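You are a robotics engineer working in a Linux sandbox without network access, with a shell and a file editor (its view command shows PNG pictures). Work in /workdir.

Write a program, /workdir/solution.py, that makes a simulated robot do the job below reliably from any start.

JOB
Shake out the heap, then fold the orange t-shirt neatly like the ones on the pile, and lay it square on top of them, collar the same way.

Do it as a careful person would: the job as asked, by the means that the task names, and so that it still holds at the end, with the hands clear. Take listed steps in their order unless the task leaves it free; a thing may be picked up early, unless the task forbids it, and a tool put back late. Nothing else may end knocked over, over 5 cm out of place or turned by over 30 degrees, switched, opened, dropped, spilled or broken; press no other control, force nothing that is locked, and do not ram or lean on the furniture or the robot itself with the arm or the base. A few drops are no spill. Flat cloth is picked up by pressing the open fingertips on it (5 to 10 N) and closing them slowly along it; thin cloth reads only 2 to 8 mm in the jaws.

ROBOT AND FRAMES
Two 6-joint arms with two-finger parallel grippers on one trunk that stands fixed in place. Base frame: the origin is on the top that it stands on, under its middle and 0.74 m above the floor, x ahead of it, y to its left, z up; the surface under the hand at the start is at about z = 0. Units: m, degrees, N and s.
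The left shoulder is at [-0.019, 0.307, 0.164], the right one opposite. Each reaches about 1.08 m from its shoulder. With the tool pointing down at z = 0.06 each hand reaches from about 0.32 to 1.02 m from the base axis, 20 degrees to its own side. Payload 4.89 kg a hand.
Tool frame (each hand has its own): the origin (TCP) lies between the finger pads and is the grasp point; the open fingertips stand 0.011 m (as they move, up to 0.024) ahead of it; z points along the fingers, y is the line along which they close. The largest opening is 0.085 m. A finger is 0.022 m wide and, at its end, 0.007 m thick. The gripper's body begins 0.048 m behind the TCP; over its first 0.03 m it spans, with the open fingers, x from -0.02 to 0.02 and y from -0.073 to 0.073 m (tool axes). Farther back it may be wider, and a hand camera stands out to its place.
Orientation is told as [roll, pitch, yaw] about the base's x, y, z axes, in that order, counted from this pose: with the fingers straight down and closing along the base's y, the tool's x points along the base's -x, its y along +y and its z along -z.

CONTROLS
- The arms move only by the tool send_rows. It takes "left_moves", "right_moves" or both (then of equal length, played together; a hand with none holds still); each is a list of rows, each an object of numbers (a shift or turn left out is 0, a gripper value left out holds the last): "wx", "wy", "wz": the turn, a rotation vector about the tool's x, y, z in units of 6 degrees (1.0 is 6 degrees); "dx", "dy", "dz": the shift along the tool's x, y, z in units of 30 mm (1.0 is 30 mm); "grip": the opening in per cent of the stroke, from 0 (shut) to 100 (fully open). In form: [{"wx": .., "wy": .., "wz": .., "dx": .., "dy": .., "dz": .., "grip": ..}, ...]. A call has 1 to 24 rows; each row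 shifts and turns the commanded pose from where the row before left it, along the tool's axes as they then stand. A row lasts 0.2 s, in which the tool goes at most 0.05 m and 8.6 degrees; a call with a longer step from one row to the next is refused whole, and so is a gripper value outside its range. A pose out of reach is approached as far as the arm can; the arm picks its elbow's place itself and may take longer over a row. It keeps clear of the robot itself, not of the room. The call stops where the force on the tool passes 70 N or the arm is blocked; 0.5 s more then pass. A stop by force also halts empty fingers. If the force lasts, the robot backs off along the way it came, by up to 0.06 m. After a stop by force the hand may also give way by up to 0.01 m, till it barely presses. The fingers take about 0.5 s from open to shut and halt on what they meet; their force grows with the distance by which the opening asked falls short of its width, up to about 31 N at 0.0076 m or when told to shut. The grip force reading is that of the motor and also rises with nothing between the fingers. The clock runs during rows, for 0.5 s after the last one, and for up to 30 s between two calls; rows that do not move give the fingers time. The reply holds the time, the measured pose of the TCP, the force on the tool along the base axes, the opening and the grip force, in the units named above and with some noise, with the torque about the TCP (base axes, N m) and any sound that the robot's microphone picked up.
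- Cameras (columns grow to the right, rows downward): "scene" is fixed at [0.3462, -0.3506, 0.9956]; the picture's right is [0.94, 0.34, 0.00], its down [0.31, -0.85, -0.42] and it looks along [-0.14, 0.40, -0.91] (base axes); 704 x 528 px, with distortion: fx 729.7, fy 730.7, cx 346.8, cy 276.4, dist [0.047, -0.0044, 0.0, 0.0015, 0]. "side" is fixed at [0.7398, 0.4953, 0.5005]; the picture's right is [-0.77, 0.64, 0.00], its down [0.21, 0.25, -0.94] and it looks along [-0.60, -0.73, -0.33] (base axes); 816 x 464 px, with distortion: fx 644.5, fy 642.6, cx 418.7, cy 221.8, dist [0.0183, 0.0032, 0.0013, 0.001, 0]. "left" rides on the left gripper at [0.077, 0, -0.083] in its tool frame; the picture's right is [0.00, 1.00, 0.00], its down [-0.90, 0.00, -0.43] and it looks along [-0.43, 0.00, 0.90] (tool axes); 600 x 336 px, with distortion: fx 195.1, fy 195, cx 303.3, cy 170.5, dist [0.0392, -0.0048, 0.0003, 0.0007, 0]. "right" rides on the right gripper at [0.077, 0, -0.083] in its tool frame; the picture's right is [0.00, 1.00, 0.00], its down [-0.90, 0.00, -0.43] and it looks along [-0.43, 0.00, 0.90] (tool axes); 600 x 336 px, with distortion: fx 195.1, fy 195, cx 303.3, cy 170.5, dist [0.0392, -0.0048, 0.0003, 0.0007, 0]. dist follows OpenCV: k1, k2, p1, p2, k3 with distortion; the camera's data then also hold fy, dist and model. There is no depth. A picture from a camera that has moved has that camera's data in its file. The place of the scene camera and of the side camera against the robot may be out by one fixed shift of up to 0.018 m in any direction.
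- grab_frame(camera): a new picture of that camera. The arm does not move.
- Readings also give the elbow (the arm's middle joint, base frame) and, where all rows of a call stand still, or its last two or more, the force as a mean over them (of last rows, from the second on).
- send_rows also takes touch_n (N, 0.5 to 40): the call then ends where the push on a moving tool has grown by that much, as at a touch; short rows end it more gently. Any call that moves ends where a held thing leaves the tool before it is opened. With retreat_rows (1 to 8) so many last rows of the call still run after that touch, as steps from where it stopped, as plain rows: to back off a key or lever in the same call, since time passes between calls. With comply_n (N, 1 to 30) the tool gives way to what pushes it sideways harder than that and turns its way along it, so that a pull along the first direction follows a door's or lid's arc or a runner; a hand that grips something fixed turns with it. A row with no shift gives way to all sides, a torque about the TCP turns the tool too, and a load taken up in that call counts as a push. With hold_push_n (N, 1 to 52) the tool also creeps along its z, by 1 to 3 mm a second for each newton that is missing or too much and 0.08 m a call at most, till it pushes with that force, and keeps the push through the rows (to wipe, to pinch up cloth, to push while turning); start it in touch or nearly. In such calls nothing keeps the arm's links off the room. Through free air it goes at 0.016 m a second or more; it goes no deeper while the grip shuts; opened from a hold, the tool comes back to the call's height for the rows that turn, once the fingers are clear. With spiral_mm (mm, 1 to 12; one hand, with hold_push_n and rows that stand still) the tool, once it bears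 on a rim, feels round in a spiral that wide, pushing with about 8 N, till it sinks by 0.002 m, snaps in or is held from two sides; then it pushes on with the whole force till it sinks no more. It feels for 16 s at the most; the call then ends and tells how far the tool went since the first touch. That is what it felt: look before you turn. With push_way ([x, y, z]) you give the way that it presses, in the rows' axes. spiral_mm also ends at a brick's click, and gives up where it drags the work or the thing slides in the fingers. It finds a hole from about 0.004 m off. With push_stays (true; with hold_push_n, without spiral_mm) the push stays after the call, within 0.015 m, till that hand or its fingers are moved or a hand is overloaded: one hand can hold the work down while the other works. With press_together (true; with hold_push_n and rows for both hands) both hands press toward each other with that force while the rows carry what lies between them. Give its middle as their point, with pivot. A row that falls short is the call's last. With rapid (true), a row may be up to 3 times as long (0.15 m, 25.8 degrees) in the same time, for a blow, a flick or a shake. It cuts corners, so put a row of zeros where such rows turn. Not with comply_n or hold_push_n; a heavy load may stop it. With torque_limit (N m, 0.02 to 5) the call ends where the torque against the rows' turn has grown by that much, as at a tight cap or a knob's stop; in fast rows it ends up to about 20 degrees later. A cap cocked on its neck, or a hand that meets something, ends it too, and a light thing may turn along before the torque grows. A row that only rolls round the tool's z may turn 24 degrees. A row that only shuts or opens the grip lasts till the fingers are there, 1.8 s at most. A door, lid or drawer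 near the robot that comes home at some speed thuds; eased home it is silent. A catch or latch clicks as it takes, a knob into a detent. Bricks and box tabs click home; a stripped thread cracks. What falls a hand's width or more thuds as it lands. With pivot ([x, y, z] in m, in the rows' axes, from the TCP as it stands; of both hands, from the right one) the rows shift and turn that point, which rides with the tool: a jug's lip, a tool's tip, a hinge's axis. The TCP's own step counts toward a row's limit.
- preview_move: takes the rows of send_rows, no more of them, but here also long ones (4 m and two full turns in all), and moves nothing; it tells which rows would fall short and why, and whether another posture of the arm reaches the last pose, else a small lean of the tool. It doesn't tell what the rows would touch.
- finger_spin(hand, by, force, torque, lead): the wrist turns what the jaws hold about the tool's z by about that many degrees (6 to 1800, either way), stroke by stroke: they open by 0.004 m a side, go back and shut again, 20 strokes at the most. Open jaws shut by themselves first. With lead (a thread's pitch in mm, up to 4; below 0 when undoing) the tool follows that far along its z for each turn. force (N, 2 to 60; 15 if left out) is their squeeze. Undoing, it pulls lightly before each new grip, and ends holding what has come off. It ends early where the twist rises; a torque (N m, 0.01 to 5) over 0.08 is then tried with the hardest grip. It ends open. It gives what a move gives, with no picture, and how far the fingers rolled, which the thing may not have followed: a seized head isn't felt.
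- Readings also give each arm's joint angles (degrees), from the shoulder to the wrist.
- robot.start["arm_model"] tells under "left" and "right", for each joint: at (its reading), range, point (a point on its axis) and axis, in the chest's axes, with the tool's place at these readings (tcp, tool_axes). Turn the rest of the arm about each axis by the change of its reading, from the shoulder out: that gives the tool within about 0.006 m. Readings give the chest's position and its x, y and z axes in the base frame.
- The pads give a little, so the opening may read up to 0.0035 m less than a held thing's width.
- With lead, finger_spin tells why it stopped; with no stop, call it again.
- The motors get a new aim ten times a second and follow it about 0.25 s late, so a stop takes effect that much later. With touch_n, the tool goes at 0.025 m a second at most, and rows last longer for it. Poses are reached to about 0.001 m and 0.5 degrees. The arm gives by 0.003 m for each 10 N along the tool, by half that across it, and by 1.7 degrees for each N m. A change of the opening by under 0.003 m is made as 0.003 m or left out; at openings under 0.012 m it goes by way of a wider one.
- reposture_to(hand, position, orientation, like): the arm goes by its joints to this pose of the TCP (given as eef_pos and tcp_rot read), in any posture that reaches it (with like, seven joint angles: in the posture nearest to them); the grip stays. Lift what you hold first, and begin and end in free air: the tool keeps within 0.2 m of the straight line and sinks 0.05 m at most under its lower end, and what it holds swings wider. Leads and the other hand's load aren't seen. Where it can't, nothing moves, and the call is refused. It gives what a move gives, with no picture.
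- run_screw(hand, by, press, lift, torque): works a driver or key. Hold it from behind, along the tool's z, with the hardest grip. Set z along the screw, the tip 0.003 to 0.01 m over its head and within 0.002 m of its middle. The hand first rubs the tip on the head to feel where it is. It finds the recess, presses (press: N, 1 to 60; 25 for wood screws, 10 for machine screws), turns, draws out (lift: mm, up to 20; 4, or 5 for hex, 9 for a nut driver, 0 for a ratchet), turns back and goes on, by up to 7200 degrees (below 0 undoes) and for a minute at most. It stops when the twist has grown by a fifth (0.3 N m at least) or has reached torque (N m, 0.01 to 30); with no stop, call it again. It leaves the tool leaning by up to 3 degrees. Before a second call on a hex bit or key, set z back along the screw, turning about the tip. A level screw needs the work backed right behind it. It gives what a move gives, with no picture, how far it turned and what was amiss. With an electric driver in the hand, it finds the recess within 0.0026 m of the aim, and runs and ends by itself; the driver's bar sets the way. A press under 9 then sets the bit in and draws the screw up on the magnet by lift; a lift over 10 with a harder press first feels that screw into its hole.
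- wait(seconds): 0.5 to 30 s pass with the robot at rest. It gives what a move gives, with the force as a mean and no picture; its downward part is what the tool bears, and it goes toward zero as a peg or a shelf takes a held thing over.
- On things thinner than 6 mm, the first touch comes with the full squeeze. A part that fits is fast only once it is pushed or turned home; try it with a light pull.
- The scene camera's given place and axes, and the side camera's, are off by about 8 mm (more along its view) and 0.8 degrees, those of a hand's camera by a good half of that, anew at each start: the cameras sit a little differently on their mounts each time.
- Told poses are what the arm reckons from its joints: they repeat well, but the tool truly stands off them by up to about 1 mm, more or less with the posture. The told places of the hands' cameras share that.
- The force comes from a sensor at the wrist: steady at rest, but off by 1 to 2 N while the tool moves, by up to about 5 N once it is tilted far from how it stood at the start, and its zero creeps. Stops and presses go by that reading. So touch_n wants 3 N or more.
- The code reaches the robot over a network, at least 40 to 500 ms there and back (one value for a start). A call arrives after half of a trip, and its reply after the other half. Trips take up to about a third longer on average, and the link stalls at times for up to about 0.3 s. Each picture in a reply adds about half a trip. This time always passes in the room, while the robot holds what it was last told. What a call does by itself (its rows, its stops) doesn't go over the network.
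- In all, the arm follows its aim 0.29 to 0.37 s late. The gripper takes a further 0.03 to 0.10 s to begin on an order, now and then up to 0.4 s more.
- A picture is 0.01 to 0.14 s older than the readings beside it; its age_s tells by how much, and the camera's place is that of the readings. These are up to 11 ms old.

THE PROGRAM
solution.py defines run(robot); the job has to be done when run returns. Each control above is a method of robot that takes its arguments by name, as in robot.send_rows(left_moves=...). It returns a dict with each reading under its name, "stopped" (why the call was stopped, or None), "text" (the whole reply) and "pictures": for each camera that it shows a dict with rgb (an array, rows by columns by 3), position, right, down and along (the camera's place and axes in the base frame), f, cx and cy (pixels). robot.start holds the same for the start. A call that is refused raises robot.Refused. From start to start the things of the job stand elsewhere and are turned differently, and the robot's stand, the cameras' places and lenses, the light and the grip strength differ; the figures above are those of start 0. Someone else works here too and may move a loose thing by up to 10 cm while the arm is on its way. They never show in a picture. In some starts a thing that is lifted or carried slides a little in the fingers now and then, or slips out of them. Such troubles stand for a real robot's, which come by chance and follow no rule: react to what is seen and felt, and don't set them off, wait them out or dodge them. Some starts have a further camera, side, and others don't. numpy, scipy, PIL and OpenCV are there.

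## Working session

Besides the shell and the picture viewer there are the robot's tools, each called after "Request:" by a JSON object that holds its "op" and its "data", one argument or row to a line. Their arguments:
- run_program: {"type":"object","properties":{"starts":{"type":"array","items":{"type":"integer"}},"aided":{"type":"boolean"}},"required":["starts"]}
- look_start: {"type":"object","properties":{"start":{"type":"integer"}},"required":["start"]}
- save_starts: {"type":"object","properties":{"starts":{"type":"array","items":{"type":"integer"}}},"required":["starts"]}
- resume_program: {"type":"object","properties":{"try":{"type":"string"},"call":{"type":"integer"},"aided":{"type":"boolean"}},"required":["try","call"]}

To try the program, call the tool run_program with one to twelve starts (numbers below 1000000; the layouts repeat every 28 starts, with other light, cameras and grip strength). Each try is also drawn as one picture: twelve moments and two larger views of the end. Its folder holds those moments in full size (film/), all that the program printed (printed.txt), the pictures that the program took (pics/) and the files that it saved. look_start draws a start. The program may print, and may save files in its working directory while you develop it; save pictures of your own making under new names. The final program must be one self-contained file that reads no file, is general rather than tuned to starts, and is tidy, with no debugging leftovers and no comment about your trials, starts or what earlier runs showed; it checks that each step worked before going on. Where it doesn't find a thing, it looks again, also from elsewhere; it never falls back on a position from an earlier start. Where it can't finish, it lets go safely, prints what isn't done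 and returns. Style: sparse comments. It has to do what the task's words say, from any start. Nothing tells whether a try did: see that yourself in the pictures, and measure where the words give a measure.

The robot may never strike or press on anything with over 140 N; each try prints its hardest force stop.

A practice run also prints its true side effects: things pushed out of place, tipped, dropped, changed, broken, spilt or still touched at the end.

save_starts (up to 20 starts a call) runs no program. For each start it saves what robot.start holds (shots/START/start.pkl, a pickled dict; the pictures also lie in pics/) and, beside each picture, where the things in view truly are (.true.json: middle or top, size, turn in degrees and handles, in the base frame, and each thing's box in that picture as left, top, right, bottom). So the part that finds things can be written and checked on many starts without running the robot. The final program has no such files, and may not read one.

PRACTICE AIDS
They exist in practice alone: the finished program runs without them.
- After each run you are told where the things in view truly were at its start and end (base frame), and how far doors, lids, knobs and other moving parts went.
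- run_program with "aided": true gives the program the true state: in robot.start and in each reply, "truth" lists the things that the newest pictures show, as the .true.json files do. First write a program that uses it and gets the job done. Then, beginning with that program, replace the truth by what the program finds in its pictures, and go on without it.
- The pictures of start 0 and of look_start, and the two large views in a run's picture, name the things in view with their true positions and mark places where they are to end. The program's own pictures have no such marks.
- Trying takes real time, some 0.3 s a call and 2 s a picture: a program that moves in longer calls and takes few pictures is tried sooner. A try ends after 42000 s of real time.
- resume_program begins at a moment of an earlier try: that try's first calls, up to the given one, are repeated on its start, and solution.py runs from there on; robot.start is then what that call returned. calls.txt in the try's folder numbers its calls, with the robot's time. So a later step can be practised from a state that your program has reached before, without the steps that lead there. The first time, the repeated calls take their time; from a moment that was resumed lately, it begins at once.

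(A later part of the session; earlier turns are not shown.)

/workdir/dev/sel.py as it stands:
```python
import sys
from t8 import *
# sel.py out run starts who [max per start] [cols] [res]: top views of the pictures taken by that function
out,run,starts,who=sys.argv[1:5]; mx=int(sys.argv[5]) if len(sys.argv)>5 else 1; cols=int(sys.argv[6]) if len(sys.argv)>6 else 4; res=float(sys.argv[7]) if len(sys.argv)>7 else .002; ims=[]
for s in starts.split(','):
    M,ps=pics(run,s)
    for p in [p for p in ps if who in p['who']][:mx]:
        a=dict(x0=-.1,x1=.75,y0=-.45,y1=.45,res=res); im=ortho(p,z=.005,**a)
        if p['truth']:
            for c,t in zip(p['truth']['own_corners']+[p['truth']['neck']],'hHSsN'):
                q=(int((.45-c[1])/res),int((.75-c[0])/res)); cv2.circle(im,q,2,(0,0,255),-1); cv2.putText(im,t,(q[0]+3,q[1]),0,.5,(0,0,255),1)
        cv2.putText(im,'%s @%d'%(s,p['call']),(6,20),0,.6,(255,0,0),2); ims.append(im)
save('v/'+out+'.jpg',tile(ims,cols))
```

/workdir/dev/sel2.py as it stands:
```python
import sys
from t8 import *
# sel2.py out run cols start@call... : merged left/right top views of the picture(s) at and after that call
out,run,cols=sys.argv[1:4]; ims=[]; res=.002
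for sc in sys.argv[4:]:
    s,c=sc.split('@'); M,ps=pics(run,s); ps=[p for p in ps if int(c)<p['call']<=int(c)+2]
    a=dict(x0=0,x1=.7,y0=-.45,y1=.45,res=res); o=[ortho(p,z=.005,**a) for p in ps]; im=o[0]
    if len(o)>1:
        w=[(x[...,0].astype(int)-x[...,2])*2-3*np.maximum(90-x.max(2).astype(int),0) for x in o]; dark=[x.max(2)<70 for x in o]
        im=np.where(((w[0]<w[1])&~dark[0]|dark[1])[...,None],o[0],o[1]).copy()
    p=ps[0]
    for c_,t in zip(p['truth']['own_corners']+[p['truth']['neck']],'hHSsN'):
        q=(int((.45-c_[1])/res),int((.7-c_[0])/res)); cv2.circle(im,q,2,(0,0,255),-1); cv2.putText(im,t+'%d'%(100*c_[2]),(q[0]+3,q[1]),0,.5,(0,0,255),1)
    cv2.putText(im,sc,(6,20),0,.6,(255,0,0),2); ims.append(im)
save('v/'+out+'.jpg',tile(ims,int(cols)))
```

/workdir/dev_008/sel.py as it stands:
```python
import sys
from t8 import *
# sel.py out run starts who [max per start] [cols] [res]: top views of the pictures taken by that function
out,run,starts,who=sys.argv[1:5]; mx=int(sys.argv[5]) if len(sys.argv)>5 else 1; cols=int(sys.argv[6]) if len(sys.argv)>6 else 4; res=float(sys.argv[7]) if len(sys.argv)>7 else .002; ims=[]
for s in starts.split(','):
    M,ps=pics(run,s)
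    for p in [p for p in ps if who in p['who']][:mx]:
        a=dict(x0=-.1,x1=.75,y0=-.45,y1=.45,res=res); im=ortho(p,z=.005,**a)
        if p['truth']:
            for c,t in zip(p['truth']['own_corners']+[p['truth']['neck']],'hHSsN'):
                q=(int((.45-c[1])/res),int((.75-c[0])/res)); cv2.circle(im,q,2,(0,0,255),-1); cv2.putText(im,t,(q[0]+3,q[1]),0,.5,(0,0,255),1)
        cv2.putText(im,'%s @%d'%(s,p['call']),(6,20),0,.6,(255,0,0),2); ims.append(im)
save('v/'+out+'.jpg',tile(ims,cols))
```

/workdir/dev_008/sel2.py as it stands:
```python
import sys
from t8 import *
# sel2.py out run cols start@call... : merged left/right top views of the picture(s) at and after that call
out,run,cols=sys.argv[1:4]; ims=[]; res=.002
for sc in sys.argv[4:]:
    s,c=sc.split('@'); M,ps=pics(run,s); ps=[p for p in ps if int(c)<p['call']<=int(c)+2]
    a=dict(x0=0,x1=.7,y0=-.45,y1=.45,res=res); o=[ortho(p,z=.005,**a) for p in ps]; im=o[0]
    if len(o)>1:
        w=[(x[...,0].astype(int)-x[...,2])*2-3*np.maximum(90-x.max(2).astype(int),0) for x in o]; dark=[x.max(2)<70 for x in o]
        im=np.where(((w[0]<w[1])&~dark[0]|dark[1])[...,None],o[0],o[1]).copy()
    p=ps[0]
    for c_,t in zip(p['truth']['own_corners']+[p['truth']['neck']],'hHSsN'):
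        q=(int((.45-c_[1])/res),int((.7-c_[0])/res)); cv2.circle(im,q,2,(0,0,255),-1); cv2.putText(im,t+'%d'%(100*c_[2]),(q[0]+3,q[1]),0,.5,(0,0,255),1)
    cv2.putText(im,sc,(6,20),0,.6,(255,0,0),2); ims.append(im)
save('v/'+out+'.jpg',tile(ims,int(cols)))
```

View /workdir/v/a.jpg

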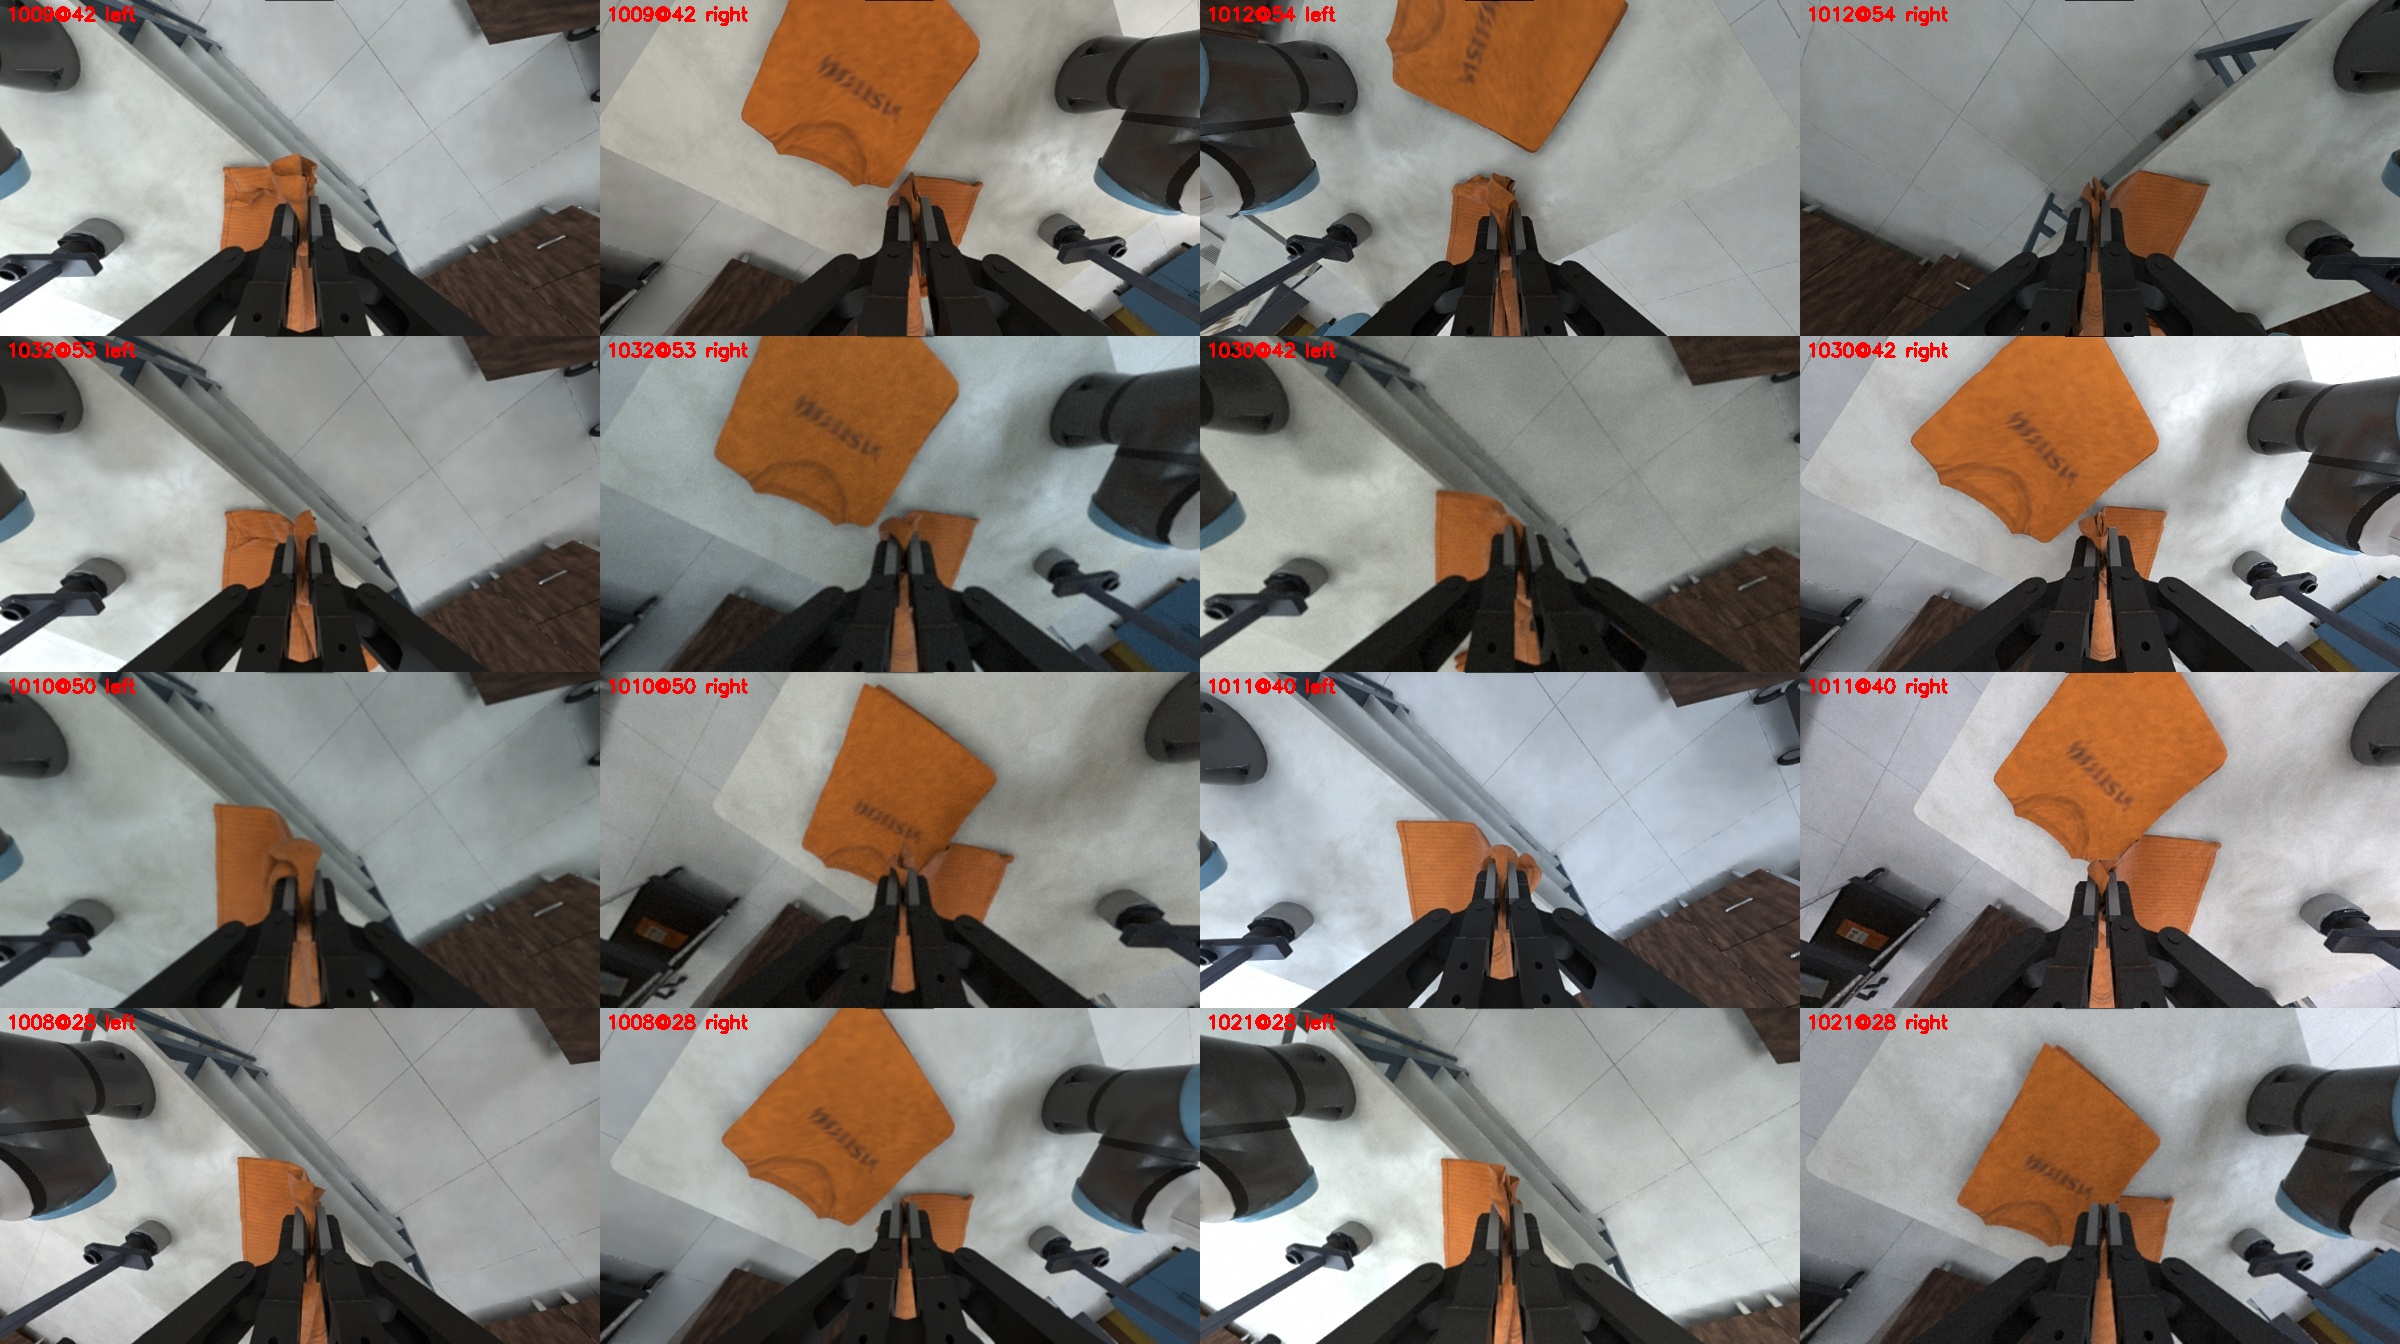

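```bash
cd /workdir; for s in 1009 1012 1032 1030 1016 1034 1019; do echo $s $(ls runs/012_start$s/film); done; grep -n "^ *\(5[0-9]\|6[0-6]\) " runs/012_start1012/log.txt | cut -c1-60 | tr '\n' ';' ; echo; grep -n "^ *\(5[0-9]\|6[0-6]\) " runs/012_start1032/log.txt | cut -c1-40 | tr '\n' ';'; cat dev/show.py
```

```text
1009 00_0s.png 01_16s.png 02_30s.png 03_51s.png 04_69s.png 05_94s.png 06_111s.png 07_132s.png 08_158s.png 09_188s.png 10_213s.png 11_218s.png
1012 00_0s.png 01_18s.png 02_42s.png 03_65s.png 04_85s.png 05_106s.png 06_129s.png 07_157s.png 08_188s.png 09_225s.png 10_268s.png 11_282s.png
1032 00_0s.png 01_18s.png 02_38s.png 03_51s.png 04_71s.png 05_93s.png 06_115s.png 07_139s.png 08_166s.png 09_186s.png 10_219s.png 11_228s.png
1030 00_0s.png 01_22s.png 02_39s.png 03_60s.png 04_74s.png 05_93s.png 06_108s.png 07_133s.png 08_149s.png 09_182s.png 10_208s.png 11_212s.png
1016 00_0s.png 01_19s.png 02_32s.png 03_53s.png 04_68s.png 05_86s.png 06_100s.png 07_123s.png 08_138s.png 09_167s.png 10_185s.png 11_189s.png
1034 00_0s.png 01_17s.png 02_31s.png 03_57s.png 04_73s.png 05_88s.png 06_105s.png 07_121s.png 08_144s.png 09_175s.png 10_200s.png 11_201s.png
1019 00_0s.png 01_16s.png 02_31s.png 03_55s.png 04_77s.png 05_100s.png 06_116s.png 07_143s.png 08_170s.png 09_200s.png 10_227s.png 11_228s.png
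75: 50 send4 t=129.1 r=2487  |l 0.362 0.298 0.620 F1.0,-1.2,;76: 51 send4 t=131.1 r=2539  |l 0.362 0.318 0.620 F1.2,-1.6,;77: 52 send4 t=133.1 r=2591  |l 0.362 0.338 0.620 F1.3,-2.8,;79: 53 send12 rapid t=136.8 r=2690  |l 0.362 0.336 0.619 F1.;80: 54 send13 t=140.6 r=2788  |l 0.538 0.333 0.325 F-0.3,-2.;81: 55 grab_frame left;83: 56 grab_frame right;85: 57 send16 rapid t=146.7 r=2941  |l 0.361 0.338 0.489 F0.;86: 58 send16 rapid t=151.0 r=3053  |l 0.540 0.333 0.325 F-0;87: 59 grab_frame left;89: 60 grab_frame right;91: 61 send16 rapid t=157.2 r=3199  |l 0.361 0.337 0.490 F1.;92: 62 send16 rapid t=161.6 r=3298  |l 0.540 0.335 0.324 F-0;93: 63 grab_frame left;95: 64 grab_frame right;97: 65 send6 t=165.8 r=3386  |l 0.540 0.317 0.250 F-0.1,-0.8;98: 66 send3 t=168.0 r=3428  |l 0.540 0.316 0.250 F0.0,-0.6,;
73: 50 send4 t=110.0 r=2443  |l 0.357 0.;74: 51 send4 t=111.5 r=2488  |l 0.357 0.;76: 52 send12 rapid t=114.8 r=2584  |l 0;77: 53 send13 t=118.1 r=2675  |l 0.530 0;78: 54 grab_frame left;80: 55 grab_frame right;82: 56 send16 rapid t=122.5 r=2792  |l 0;83: 57 send16 rapid t=126.4 r=2889  |l 0;84: 58 grab_frame left;86: 59 grab_frame right;88: 60 send16 rapid t=130.8 r=3003  |l 0;89: 61 send16 rapid t=134.7 r=3100  |l 0;90: 62 grab_frame left;92: 63 grab_frame right;94: 64 send7 t=137.2 r=3163  |l 0.531 0.;95: 65 send3 t=138.8 r=3195  |l 0.531 0.;96: 66 send7 rapid t=141.8 r=3250  |l 0.;import sys
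from u import *
# show.py out ncols scale files...
out,n,sc=sys.argv[1],int(sys.argv[2]),float(sys.argv[3]); ims=[]
for f in sys.argv[4:]:
    im=cv2.imread(f)[...,::-1]; k=sc*336/im.shape[0] if sc>0 else -sc
    im=cv2.resize(im,None,fx=k,fy=k,interpolation=cv2.INTER_AREA if k<1 else cv2.INTER_CUBIC)
    t=f.split('/'); cv2.putText(im,(t[1].split('_')[-1] if len(t)>2 else '')+' '+t[-1][:-4],(4,16),0,.5,(255,255,0),1); ims.append(im)
save('v/'+out+'.jpg',tile(ims,n))
```

```bash
cd /workdir; R=runs/012_start; python3 dev/show.py a 3 1.4 ${R}1009/film/03_51s.png ${R}1009/film/04_69s.png ${R}1009/film/05_94s.png ${R}1009/film/06_111s.png ${R}1012/film/06_129s.png ${R}1012/film/07_157s.png ${R}1032/film/06_115s.png ${R}1030/film/05_93s.png ${R}1030/film/06_108s.png ${R}1016/film/03_53s.png ${R}1016/film/07_123s.png ${R}1034/film/04_73s.png
```

```text
(no output)
```

View /workdir/v/a.jpg

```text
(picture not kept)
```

```bash
cd /workdir; python3 dev/sel.py a 012 1008,1021,1024,1010,1011,1009,1012,1032,1030,1019,1016,1034 pinch_end 1 4 .002; python3 dev/sel2.py b 012 4 1010@27 1012@31 1019@29 1032@29 1009@65 1012@77 1030@65 1032@77 1016@53 1034@53 1019@49 1019@70
```

```text
(no output)
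```

View /workdir/v/a.jpg

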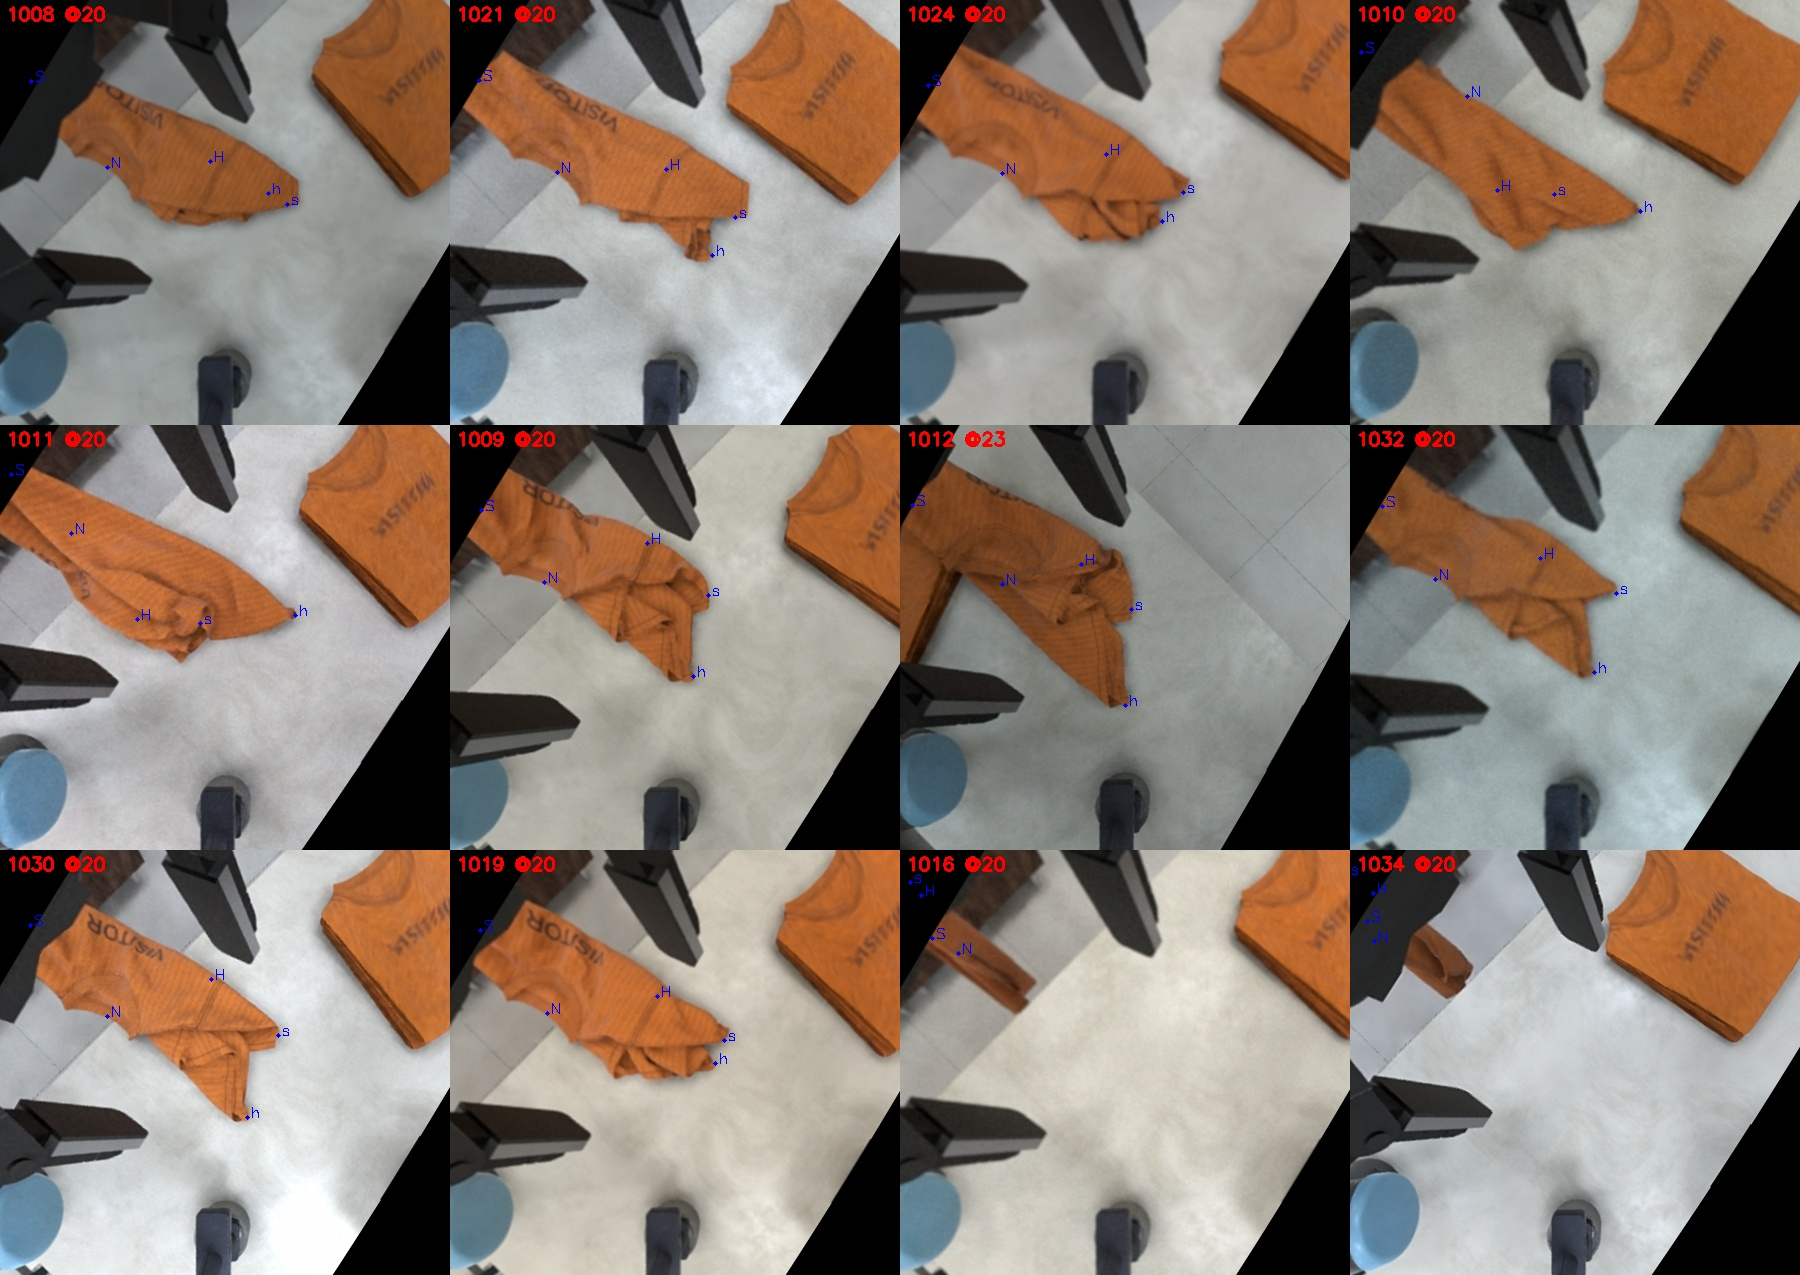

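View /workdir/v/b.jpg

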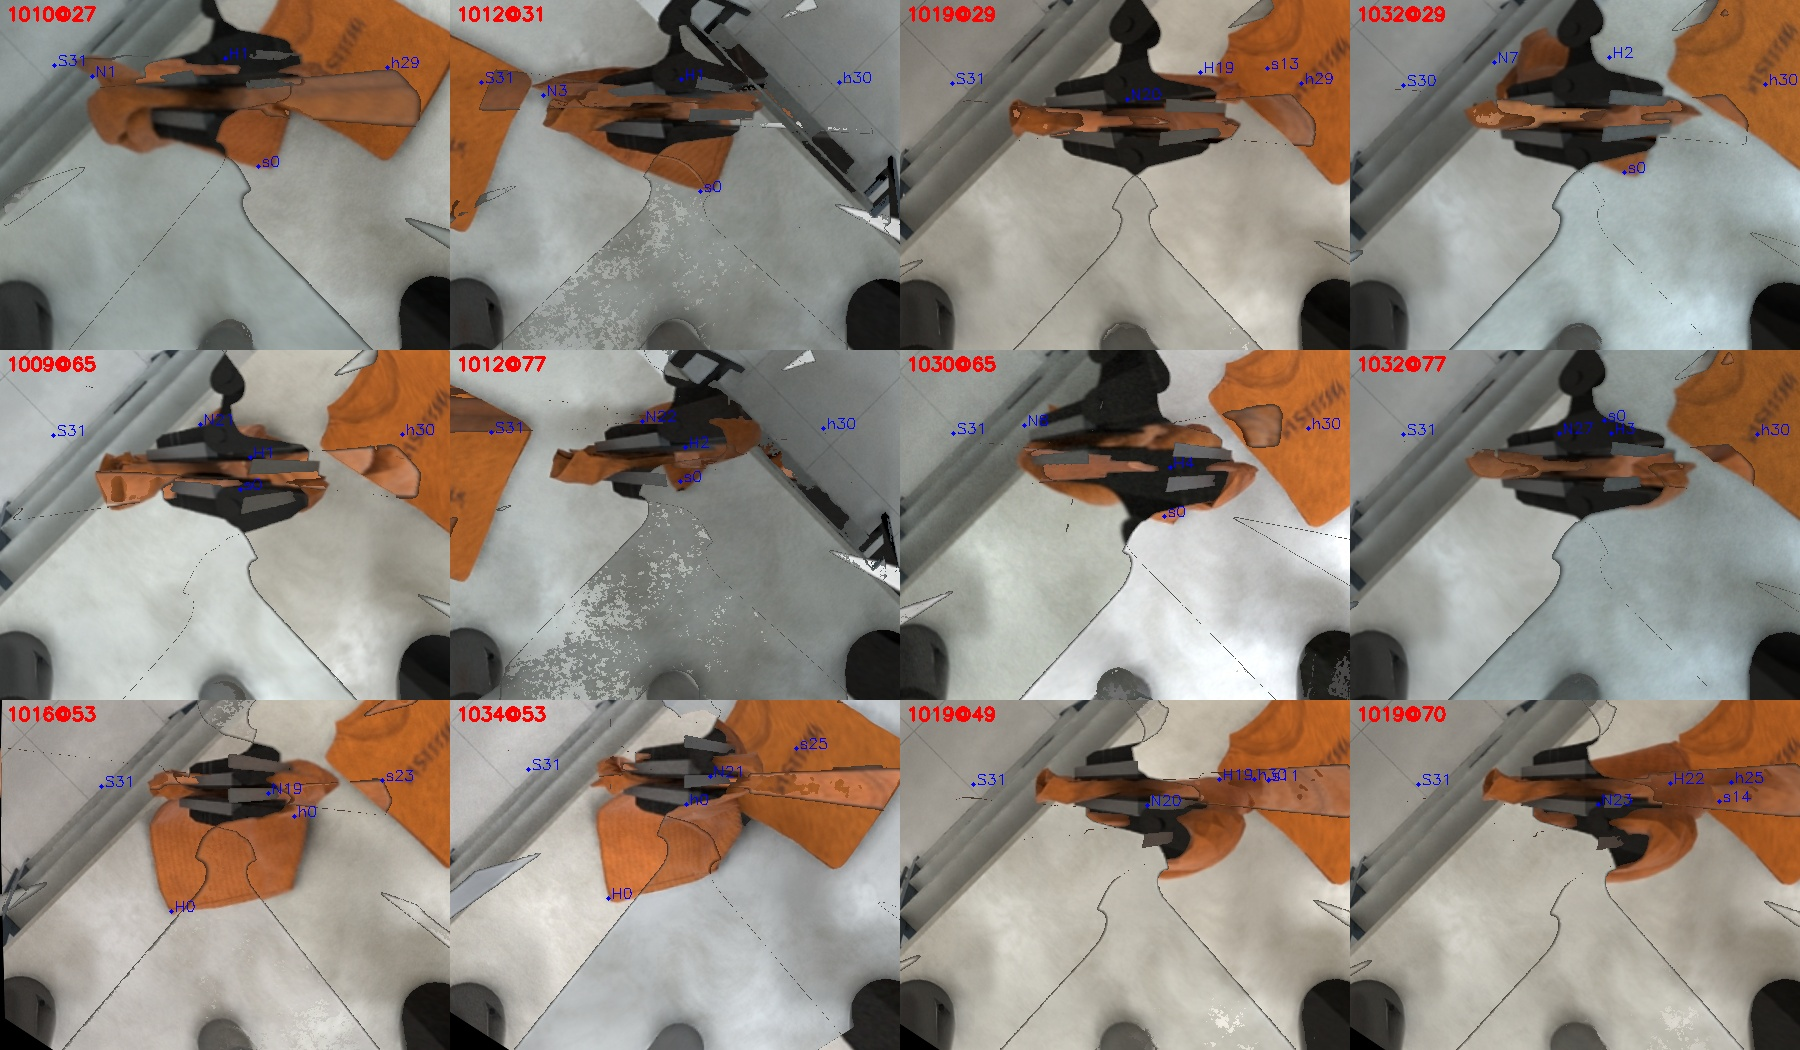

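```bash
cd /workdir; R=runs/012_start; for s in 1016 1034 1019 1008; do grep -A22 "== get_hold" ${R}$s/log.txt | cut -c1-150 | grep -v "X \[" | head -19; echo; done; python3 dev/show.py a 4 1.3 ${R}1016/film/01* ${R}1016/film/02* ${R}1034/film/01* ${R}1034/film/02* ${R}1019/film/02* ${R}1019/film/03* ${R}1019/film/04* ${R}1009/film/02*;  python3 dev/sel.py b 012 1016,1034,1019,1008 take_heap 1 4 .002;  python3 dev/sel.py c 012 1016,1034 pinch_end 2 4 .002; python3 -c "
import cv2,numpy as np
a,b,c=[cv2.imread('v/%s.jpg'%k) for k in 'abc']; w=1800
cv2.imwrite('v/a.jpg',np.vstack([cv2.resize(i,(w,i.shape[0]*w//i.shape[1])) for i in (a,b,c)]))"
```

```text
== get_hold
 12 send15 rapid t=25.2 r=29  |l 0.227 -0.171 0.399 F0.6,0.4,0.8 o85.3 |r 0.419 -0.499 0.380 F-0.5,0.1,-0.4 o85.3 open [0.12]
 13 grab_frame left
      T [[0.28, -0.051, 0.004], [0.225, -0.144, 0.002], [0.188, 0.022, 0.012], [0.311, -0.116, 0.001]] [0.12, -0.178, 0.005] open 0.12 top 0.144
 14 send7 rapid t=28.2 r=56  |l 0.169 -0.005 0.022 F-0.1,-0.1,4.4 o70.8 |r 0.420 -0.499 0.380 F-0.4,-0.1,-0.3 o85.3 open [0.12]
 15 send7 hold_ t=31.8 r=179  |l 0.169 -0.006 0.030 F0.9,-1.4,8.2 o9.2 |r 0.420 -0.499 0.380 F-0.4,-0.3,-0.1 o85.3 open [0.12]
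== take_tip
 16 send13 rapid t=35.7 r=301  |l 0.288 -0.027 0.697 F-1.9,-0.2,-3.7 o8.4 |r 0.420 -0.499 0.380 F-0.7,0.1,-0.6 o85.3 open [0.07]
 17 send14 rapid t=39.8 r=396  |l 0.158 -0.220 0.791 F-1.7,-0.8,-4.5 o8.4 |r 0.420 -0.500 0.380 F-0.3,0.2,-0.2 o85.3 open [0.08]
 18 send13 t=43.5 r=491  |l 0.418 0.128 0.383 F-0.5,-1.0,-0.6 o8.4 |r 0.420 -0.499 0.380 F-0.2,0.1,-0.6 o85.3 open [0.16]
 19 send13 rapid t=47.2 r=604  |l 0.593 0.388 0.220 F-0.1,0.1,-1.5 o8.0 |r 0.279 -0.060 0.400 F0.3,-0.5,0.3 o85.3 open [0.09]
 20 grab_frame right
      T [[0.602, 0.535, -0.493], [0.659, 0.408, -0.263], [0.573, 0.385, 0.204], [0.684, 0.429, -0.435]] [0.543, 0.332, -0.098] open 0.08 top 0.229
 21 send17 rapid t=52.5 r=748  |l 0.293 -0.025 0.784 F-1.5,-0.6,-3.7 o8.0 |r 0.420 -0.500 0.378 F-0.3,0.4,-0.5 o85.3 open [0.05]
 22 send17 rapid t=57.0 r=860  |l 0.169 -0.212 0.597 F-0.4,-0.7,-2.7 o8.0 |r 0.420 -0.500 0.378 F-0.7,0.4,-0.2 o85.3 open [0.07]
 23 send19 rapid t=61.8 r=1009  |l 0.469 0.196 0.220 F-0.6,-0.2,0.0 o7.6 |r 0.281 -0.059 0.399 F-0.1,-0.1,0.5 o85.3 open [0.23]
 24 grab_frame right
      T [[0.312, -0.003, 0.002], [0.323, -0.135, 0.015], [0.447, 0.204, 0.209], [0.312, -0.168, 0.001]] [0.296, 0.078, 0.002] open 0.23 top 0.231
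 25 send7 rapid t=64.8 r=1093  |l 0.469 0.196 0.220 F-0.8,-1.2,-0.4 o7.6 |r 0.268 -0.193 0.029 F0.1,1.6,12.6 o46.4 open [0.22]

== get_hold
 12 send15 rapid t=20.6 r=27  |l 0.226 -0.104 0.399 F0.5,1.1,0.1 o85.1 |r 0.420 -0.500 0.381 F0.7,0.1,0.6 o85.1 open [0.12]
 13 grab_frame left
      T [[0.28, 0.02, 0.004], [0.225, -0.073, 0.002], [0.188, 0.093, 0.012], [0.311, -0.046, 0.001]] [0.12, -0.108, 0.005] open 0.12 top 0.144
 14 send7 rapid t=23.1 r=52  |l 0.171 0.068 0.022 F0.1,0.6,3.7 o70.7 |r 0.421 -0.500 0.381 F0.3,-0.1,0.3 o85.1 open [0.12]
 15 send7 hold_ t=26.9 r=173  |l 0.171 0.067 0.029 F0.9,-0.5,8.2 o8.8 |r 0.421 -0.500 0.381 F0.5,0.0,0.2 o85.1 open [0.12]
== take_tip
 16 send13 rapid t=30.6 r=287  |l 0.323 0.005 0.696 F0.2,-0.9,-4.4 o8.0 |r 0.421 -0.499 0.381 F0.3,0.1,0.0 o85.1 open [0.06]
 17 send14 rapid t=35.0 r=401  |l 0.190 -0.188 0.791 F-0.2,0.4,-3.4 o8.0 |r 0.421 -0.500 0.381 F0.4,0.3,0.3 o85.1 open [0.07]
 18 send13 t=39.2 r=513  |l 0.449 0.161 0.384 F0.0,0.4,-1.1 o7.7 |r 0.421 -0.500 0.381 F0.1,0.1,0.2 o85.1 open [0.16]
 19 send14 rapid t=42.9 r=622  |l 0.626 0.420 0.221 F0.1,0.4,-2.4 o7.7 |r 0.313 -0.029 0.401 F0.5,0.0,0.7 o85.1 open [0.09]
 20 grab_frame right
      T [[0.641, 0.582, -0.49], [0.663, 0.403, -0.263], [0.608, 0.416, 0.208], [0.701, 0.457, -0.434]] [0.567, 0.401, -0.102] open 0.06 top 0.229
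 21 send17 rapid t=47.7 r=753  |l 0.322 0.003 0.832 F0.2,-1.0,-4.7 o7.7 |r 0.419 -0.500 0.380 F0.2,0.3,0.4 o85.1 open [0.06]
 22 send18 rapid t=52.2 r=873  |l 0.200 -0.182 0.599 F0.4,0.6,-2.5 o7.7 |r 0.419 -0.500 0.380 F0.4,0.2,0.3 o85.1 open [0.08]
 23 send20 rapid t=57.0 r=1018  |l 0.500 0.228 0.220 F0.0,0.9,-0.1 o7.7 |r 0.313 -0.029 0.400 F0.9,0.0,0.6 o85.1 open [0.2]
 24 grab_frame right
      T [[0.285, 0.07, 0.002], [0.363, -0.115, 0.05], [0.481, 0.233, 0.211], [0.386, -0.119, 0.001]] [0.336, 0.089, 0.016] open 0.2 top 0.227
 25 send6 rapid t=59.3 r=1087  |l 0.500 0.228 0.220 F0.0,1.3,0.0 o7.7 |r 0.330 -0.167 0.028 F-1.3,0.1,9.4 o45.5 open [0.21]

== get_hold
 12 send14 rapid t=20.9 r=26  |l 0.233 -0.168 0.400 F0.4,0.5,-0.6 o85.2 |r 0.421 -0.499 0.380 F0.7,-0.1,-0.5 o85.2 open [0.12]
 13 grab_frame left
      T [[0.28, -0.051, 0.004], [0.225, -0.144, 0.002], [0.188, 0.022, 0.012], [0.311, -0.116, 0.001]] [0.12, -0.178, 0.005] open 0.12 top 0.144
 14 send7 rapid t=23.4 r=44  |l 0.175 0.002 0.022 F-0.3,-0.1,6.3 o71.2 |r 0.421 -0.499 0.380 F0.4,0.2,-0.6 o85.2 open [0.12]
 15 send7 hold_ t=31.3 r=306  |l 0.175 0.002 0.031 F0.8,-1.6,6.8 o8.1 |r 0.421 -0.499 0.380 F0.5,0.0,-0.4 o85.2 open [0.12]
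== take_tip
 16 send13 rapid t=35.0 r=400  |l 0.296 -0.023 0.697 F-2.5,-2.7,1.0 o7.2 |r 0.421 -0.499 0.380 F0.4,-0.2,-0.5 o85.2 open [0.07]
 17 send14 rapid t=38.7 r=476  |l 0.162 -0.216 0.791 F-2.6,-1.7,1.9 o7.2 |r 0.421 -0.499 0.380 F0.3,-0.2,-0.4 o85.2 open [0.07]
 18 send13 t=42.1 r=554  |l 0.424 0.133 0.384 F0.1,0.1,-0.1 o7.2 |r 0.421 -0.499 0.380 F0.2,-0.2,-0.5 o85.2 open [0.17]
 19 send13 rapid t=45.4 r=648  |l 0.600 0.391 0.222 F-0.4,0.0,-0.4 o7.2 |r 0.285 -0.055 0.400 F0.3,0.1,-0.6 o85.2 open [0.26]
 20 grab_frame right
      T [[0.324, -0.08, 0.002], [0.457, 0.036, 0.04], [0.59, 0.389, 0.212], [0.369, -0.099, 0.01]] [0.423, 0.256, 0.008] open 0.26 top 0.224
 21 send7 rapid t=47.9 r=716  |l 0.600 0.391 0.222 F-0.3,0.2,-0.4 o7.2 |r 0.323 -0.058 0.028 F-0.2,-1.0,3.6 o45.2 open [0.26]
 22 send7 hold_ t=55.0 r=926  |l 0.600 0.391 0.222 F-0.6,0.2,-0.4 o7.2 |r 0.324 -0.058 0.029 F0.5,1.1,7.6 o7.2 open [0.26]
== spread
 23 send15 rapid t=59.8 r=1052  |l 0.360 0.264 0.619 F-0.1,-1.0,-1.0 o6.8 |r 0.357 -0.300 0.618 F0.0,0.5,-1.1 o3.2 open [0.19]
 24 send4 t=61.4 r=1083  |l 0.359 0.284 0.620 F-0.2,-1.7,-0.9 o6.8 |r 0.357 -0.319 0.618 F0.0,0.9,-1.2 o3.2 open [0.18]
 25 send4 t=63.0 r=1114  |l 0.359 0.304 0.619 F0.2,-2.1,-0.4 o6.8 |r 0.356 -0.340 0.618 F0.2,1.1,-1.0 o3.2 open [0.17]

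== get_hold
 12 send15 rapid t=21.1 r=30  |l 0.232 -0.170 0.399 F-0.9,0.1,0.5 o85.1 |r 0.420 -0.500 0.380 F0.5,0.6,-0.1 o85.1 open [0.12]
 13 grab_frame left
      T [[0.28, -0.051, 0.004], [0.225, -0.144, 0.002], [0.188, 0.022, 0.012], [0.311, -0.116, 0.001]] [0.12, -0.178, 0.005] open 0.12 top 0.144
 14 send7 rapid t=23.5 r=55  |l 0.176 0.005 0.024 F-2.1,-1.2,6.2 o71.0 |r 0.420 -0.500 0.380 F0.1,1.3,0.5 o85.1 open [0.12]
 15 send7 hold_ t=36.5 r=432  |l 0.176 0.005 0.033 F0.1,-2.2,7.4 o7.0 |r 0.420 -0.500 0.380 F0.0,1.0,0.2 o85.1 open [0.12]
== take_tip
 16 send13 rapid t=40.2 r=524  |l 0.292 -0.027 0.698 F-0.1,-0.9,-3.8 o4.8 |r 0.420 -0.500 0.380 F-0.1,1.1,-0.1 o85.1 open [0.07]
 17 send14 rapid t=43.8 r=600  |l 0.159 -0.218 0.789 F-0.4,0.2,-4.1 o4.8 |r 0.420 -0.500 0.380 F0.1,0.8,0.2 o85.1 open [0.07]
 18 send13 t=48.0 r=706  |l 0.420 0.131 0.385 F-1.0,-0.9,0.0 o4.4 |r 0.420 -0.500 0.380 F0.1,1.1,0.5 o85.1 open [0.18]
 19 send13 rapid t=51.4 r=789  |l 0.598 0.388 0.219 F0.4,-0.7,0.2 o4.4 |r 0.281 -0.058 0.399 F0.0,0.8,0.1 o85.1 open [0.26]
 20 grab_frame right
      T [[0.364, -0.086, 0.006], [0.427, 0.029, 0.041], [0.587, 0.388, 0.206], [0.34, -0.125, 0.003]] [0.415, 0.235, 0.003] open 0.26 top 0.219
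 21 send7 rapid t=53.8 r=849  |l 0.598 0.388 0.219 F0.1,-0.7,0.1 o4.4 |r 0.356 -0.129 0.026 F-0.5,-0.3,1.3 o45.1 open [0.26]
 22 send7 hold_ t=57.6 r=958  |l 0.598 0.388 0.219 F0.2,-0.7,0.1 o4.4 |r 0.357 -0.129 0.027 F1.0,1.5,8.2 o3.3 open [0.26]
== spread
 23 send15 rapid t=61.5 r=1045  |l 0.358 0.279 0.619 F-0.8,-1.4,-1.7 o4.4 |r 0.362 -0.321 0.617 F-0.6,1.5,-0.6 o3.0 open [0.18]
 24 send4 t=63.0 r=1071  |l 0.358 0.299 0.620 F-0.2,-1.5,-1.3 o4.4 |r 0.362 -0.341 0.618 F0.0,0.9,-0.4 o3.0 open [0.17]
 25 send4 t=64.6 r=1099  |l 0.358 0.319 0.619 F-0.1,-2.1,-1.4 o4.4 |r 0.362 -0.361 0.617 F1.0,2.0,0.4 o3.0 open [0.13]
```

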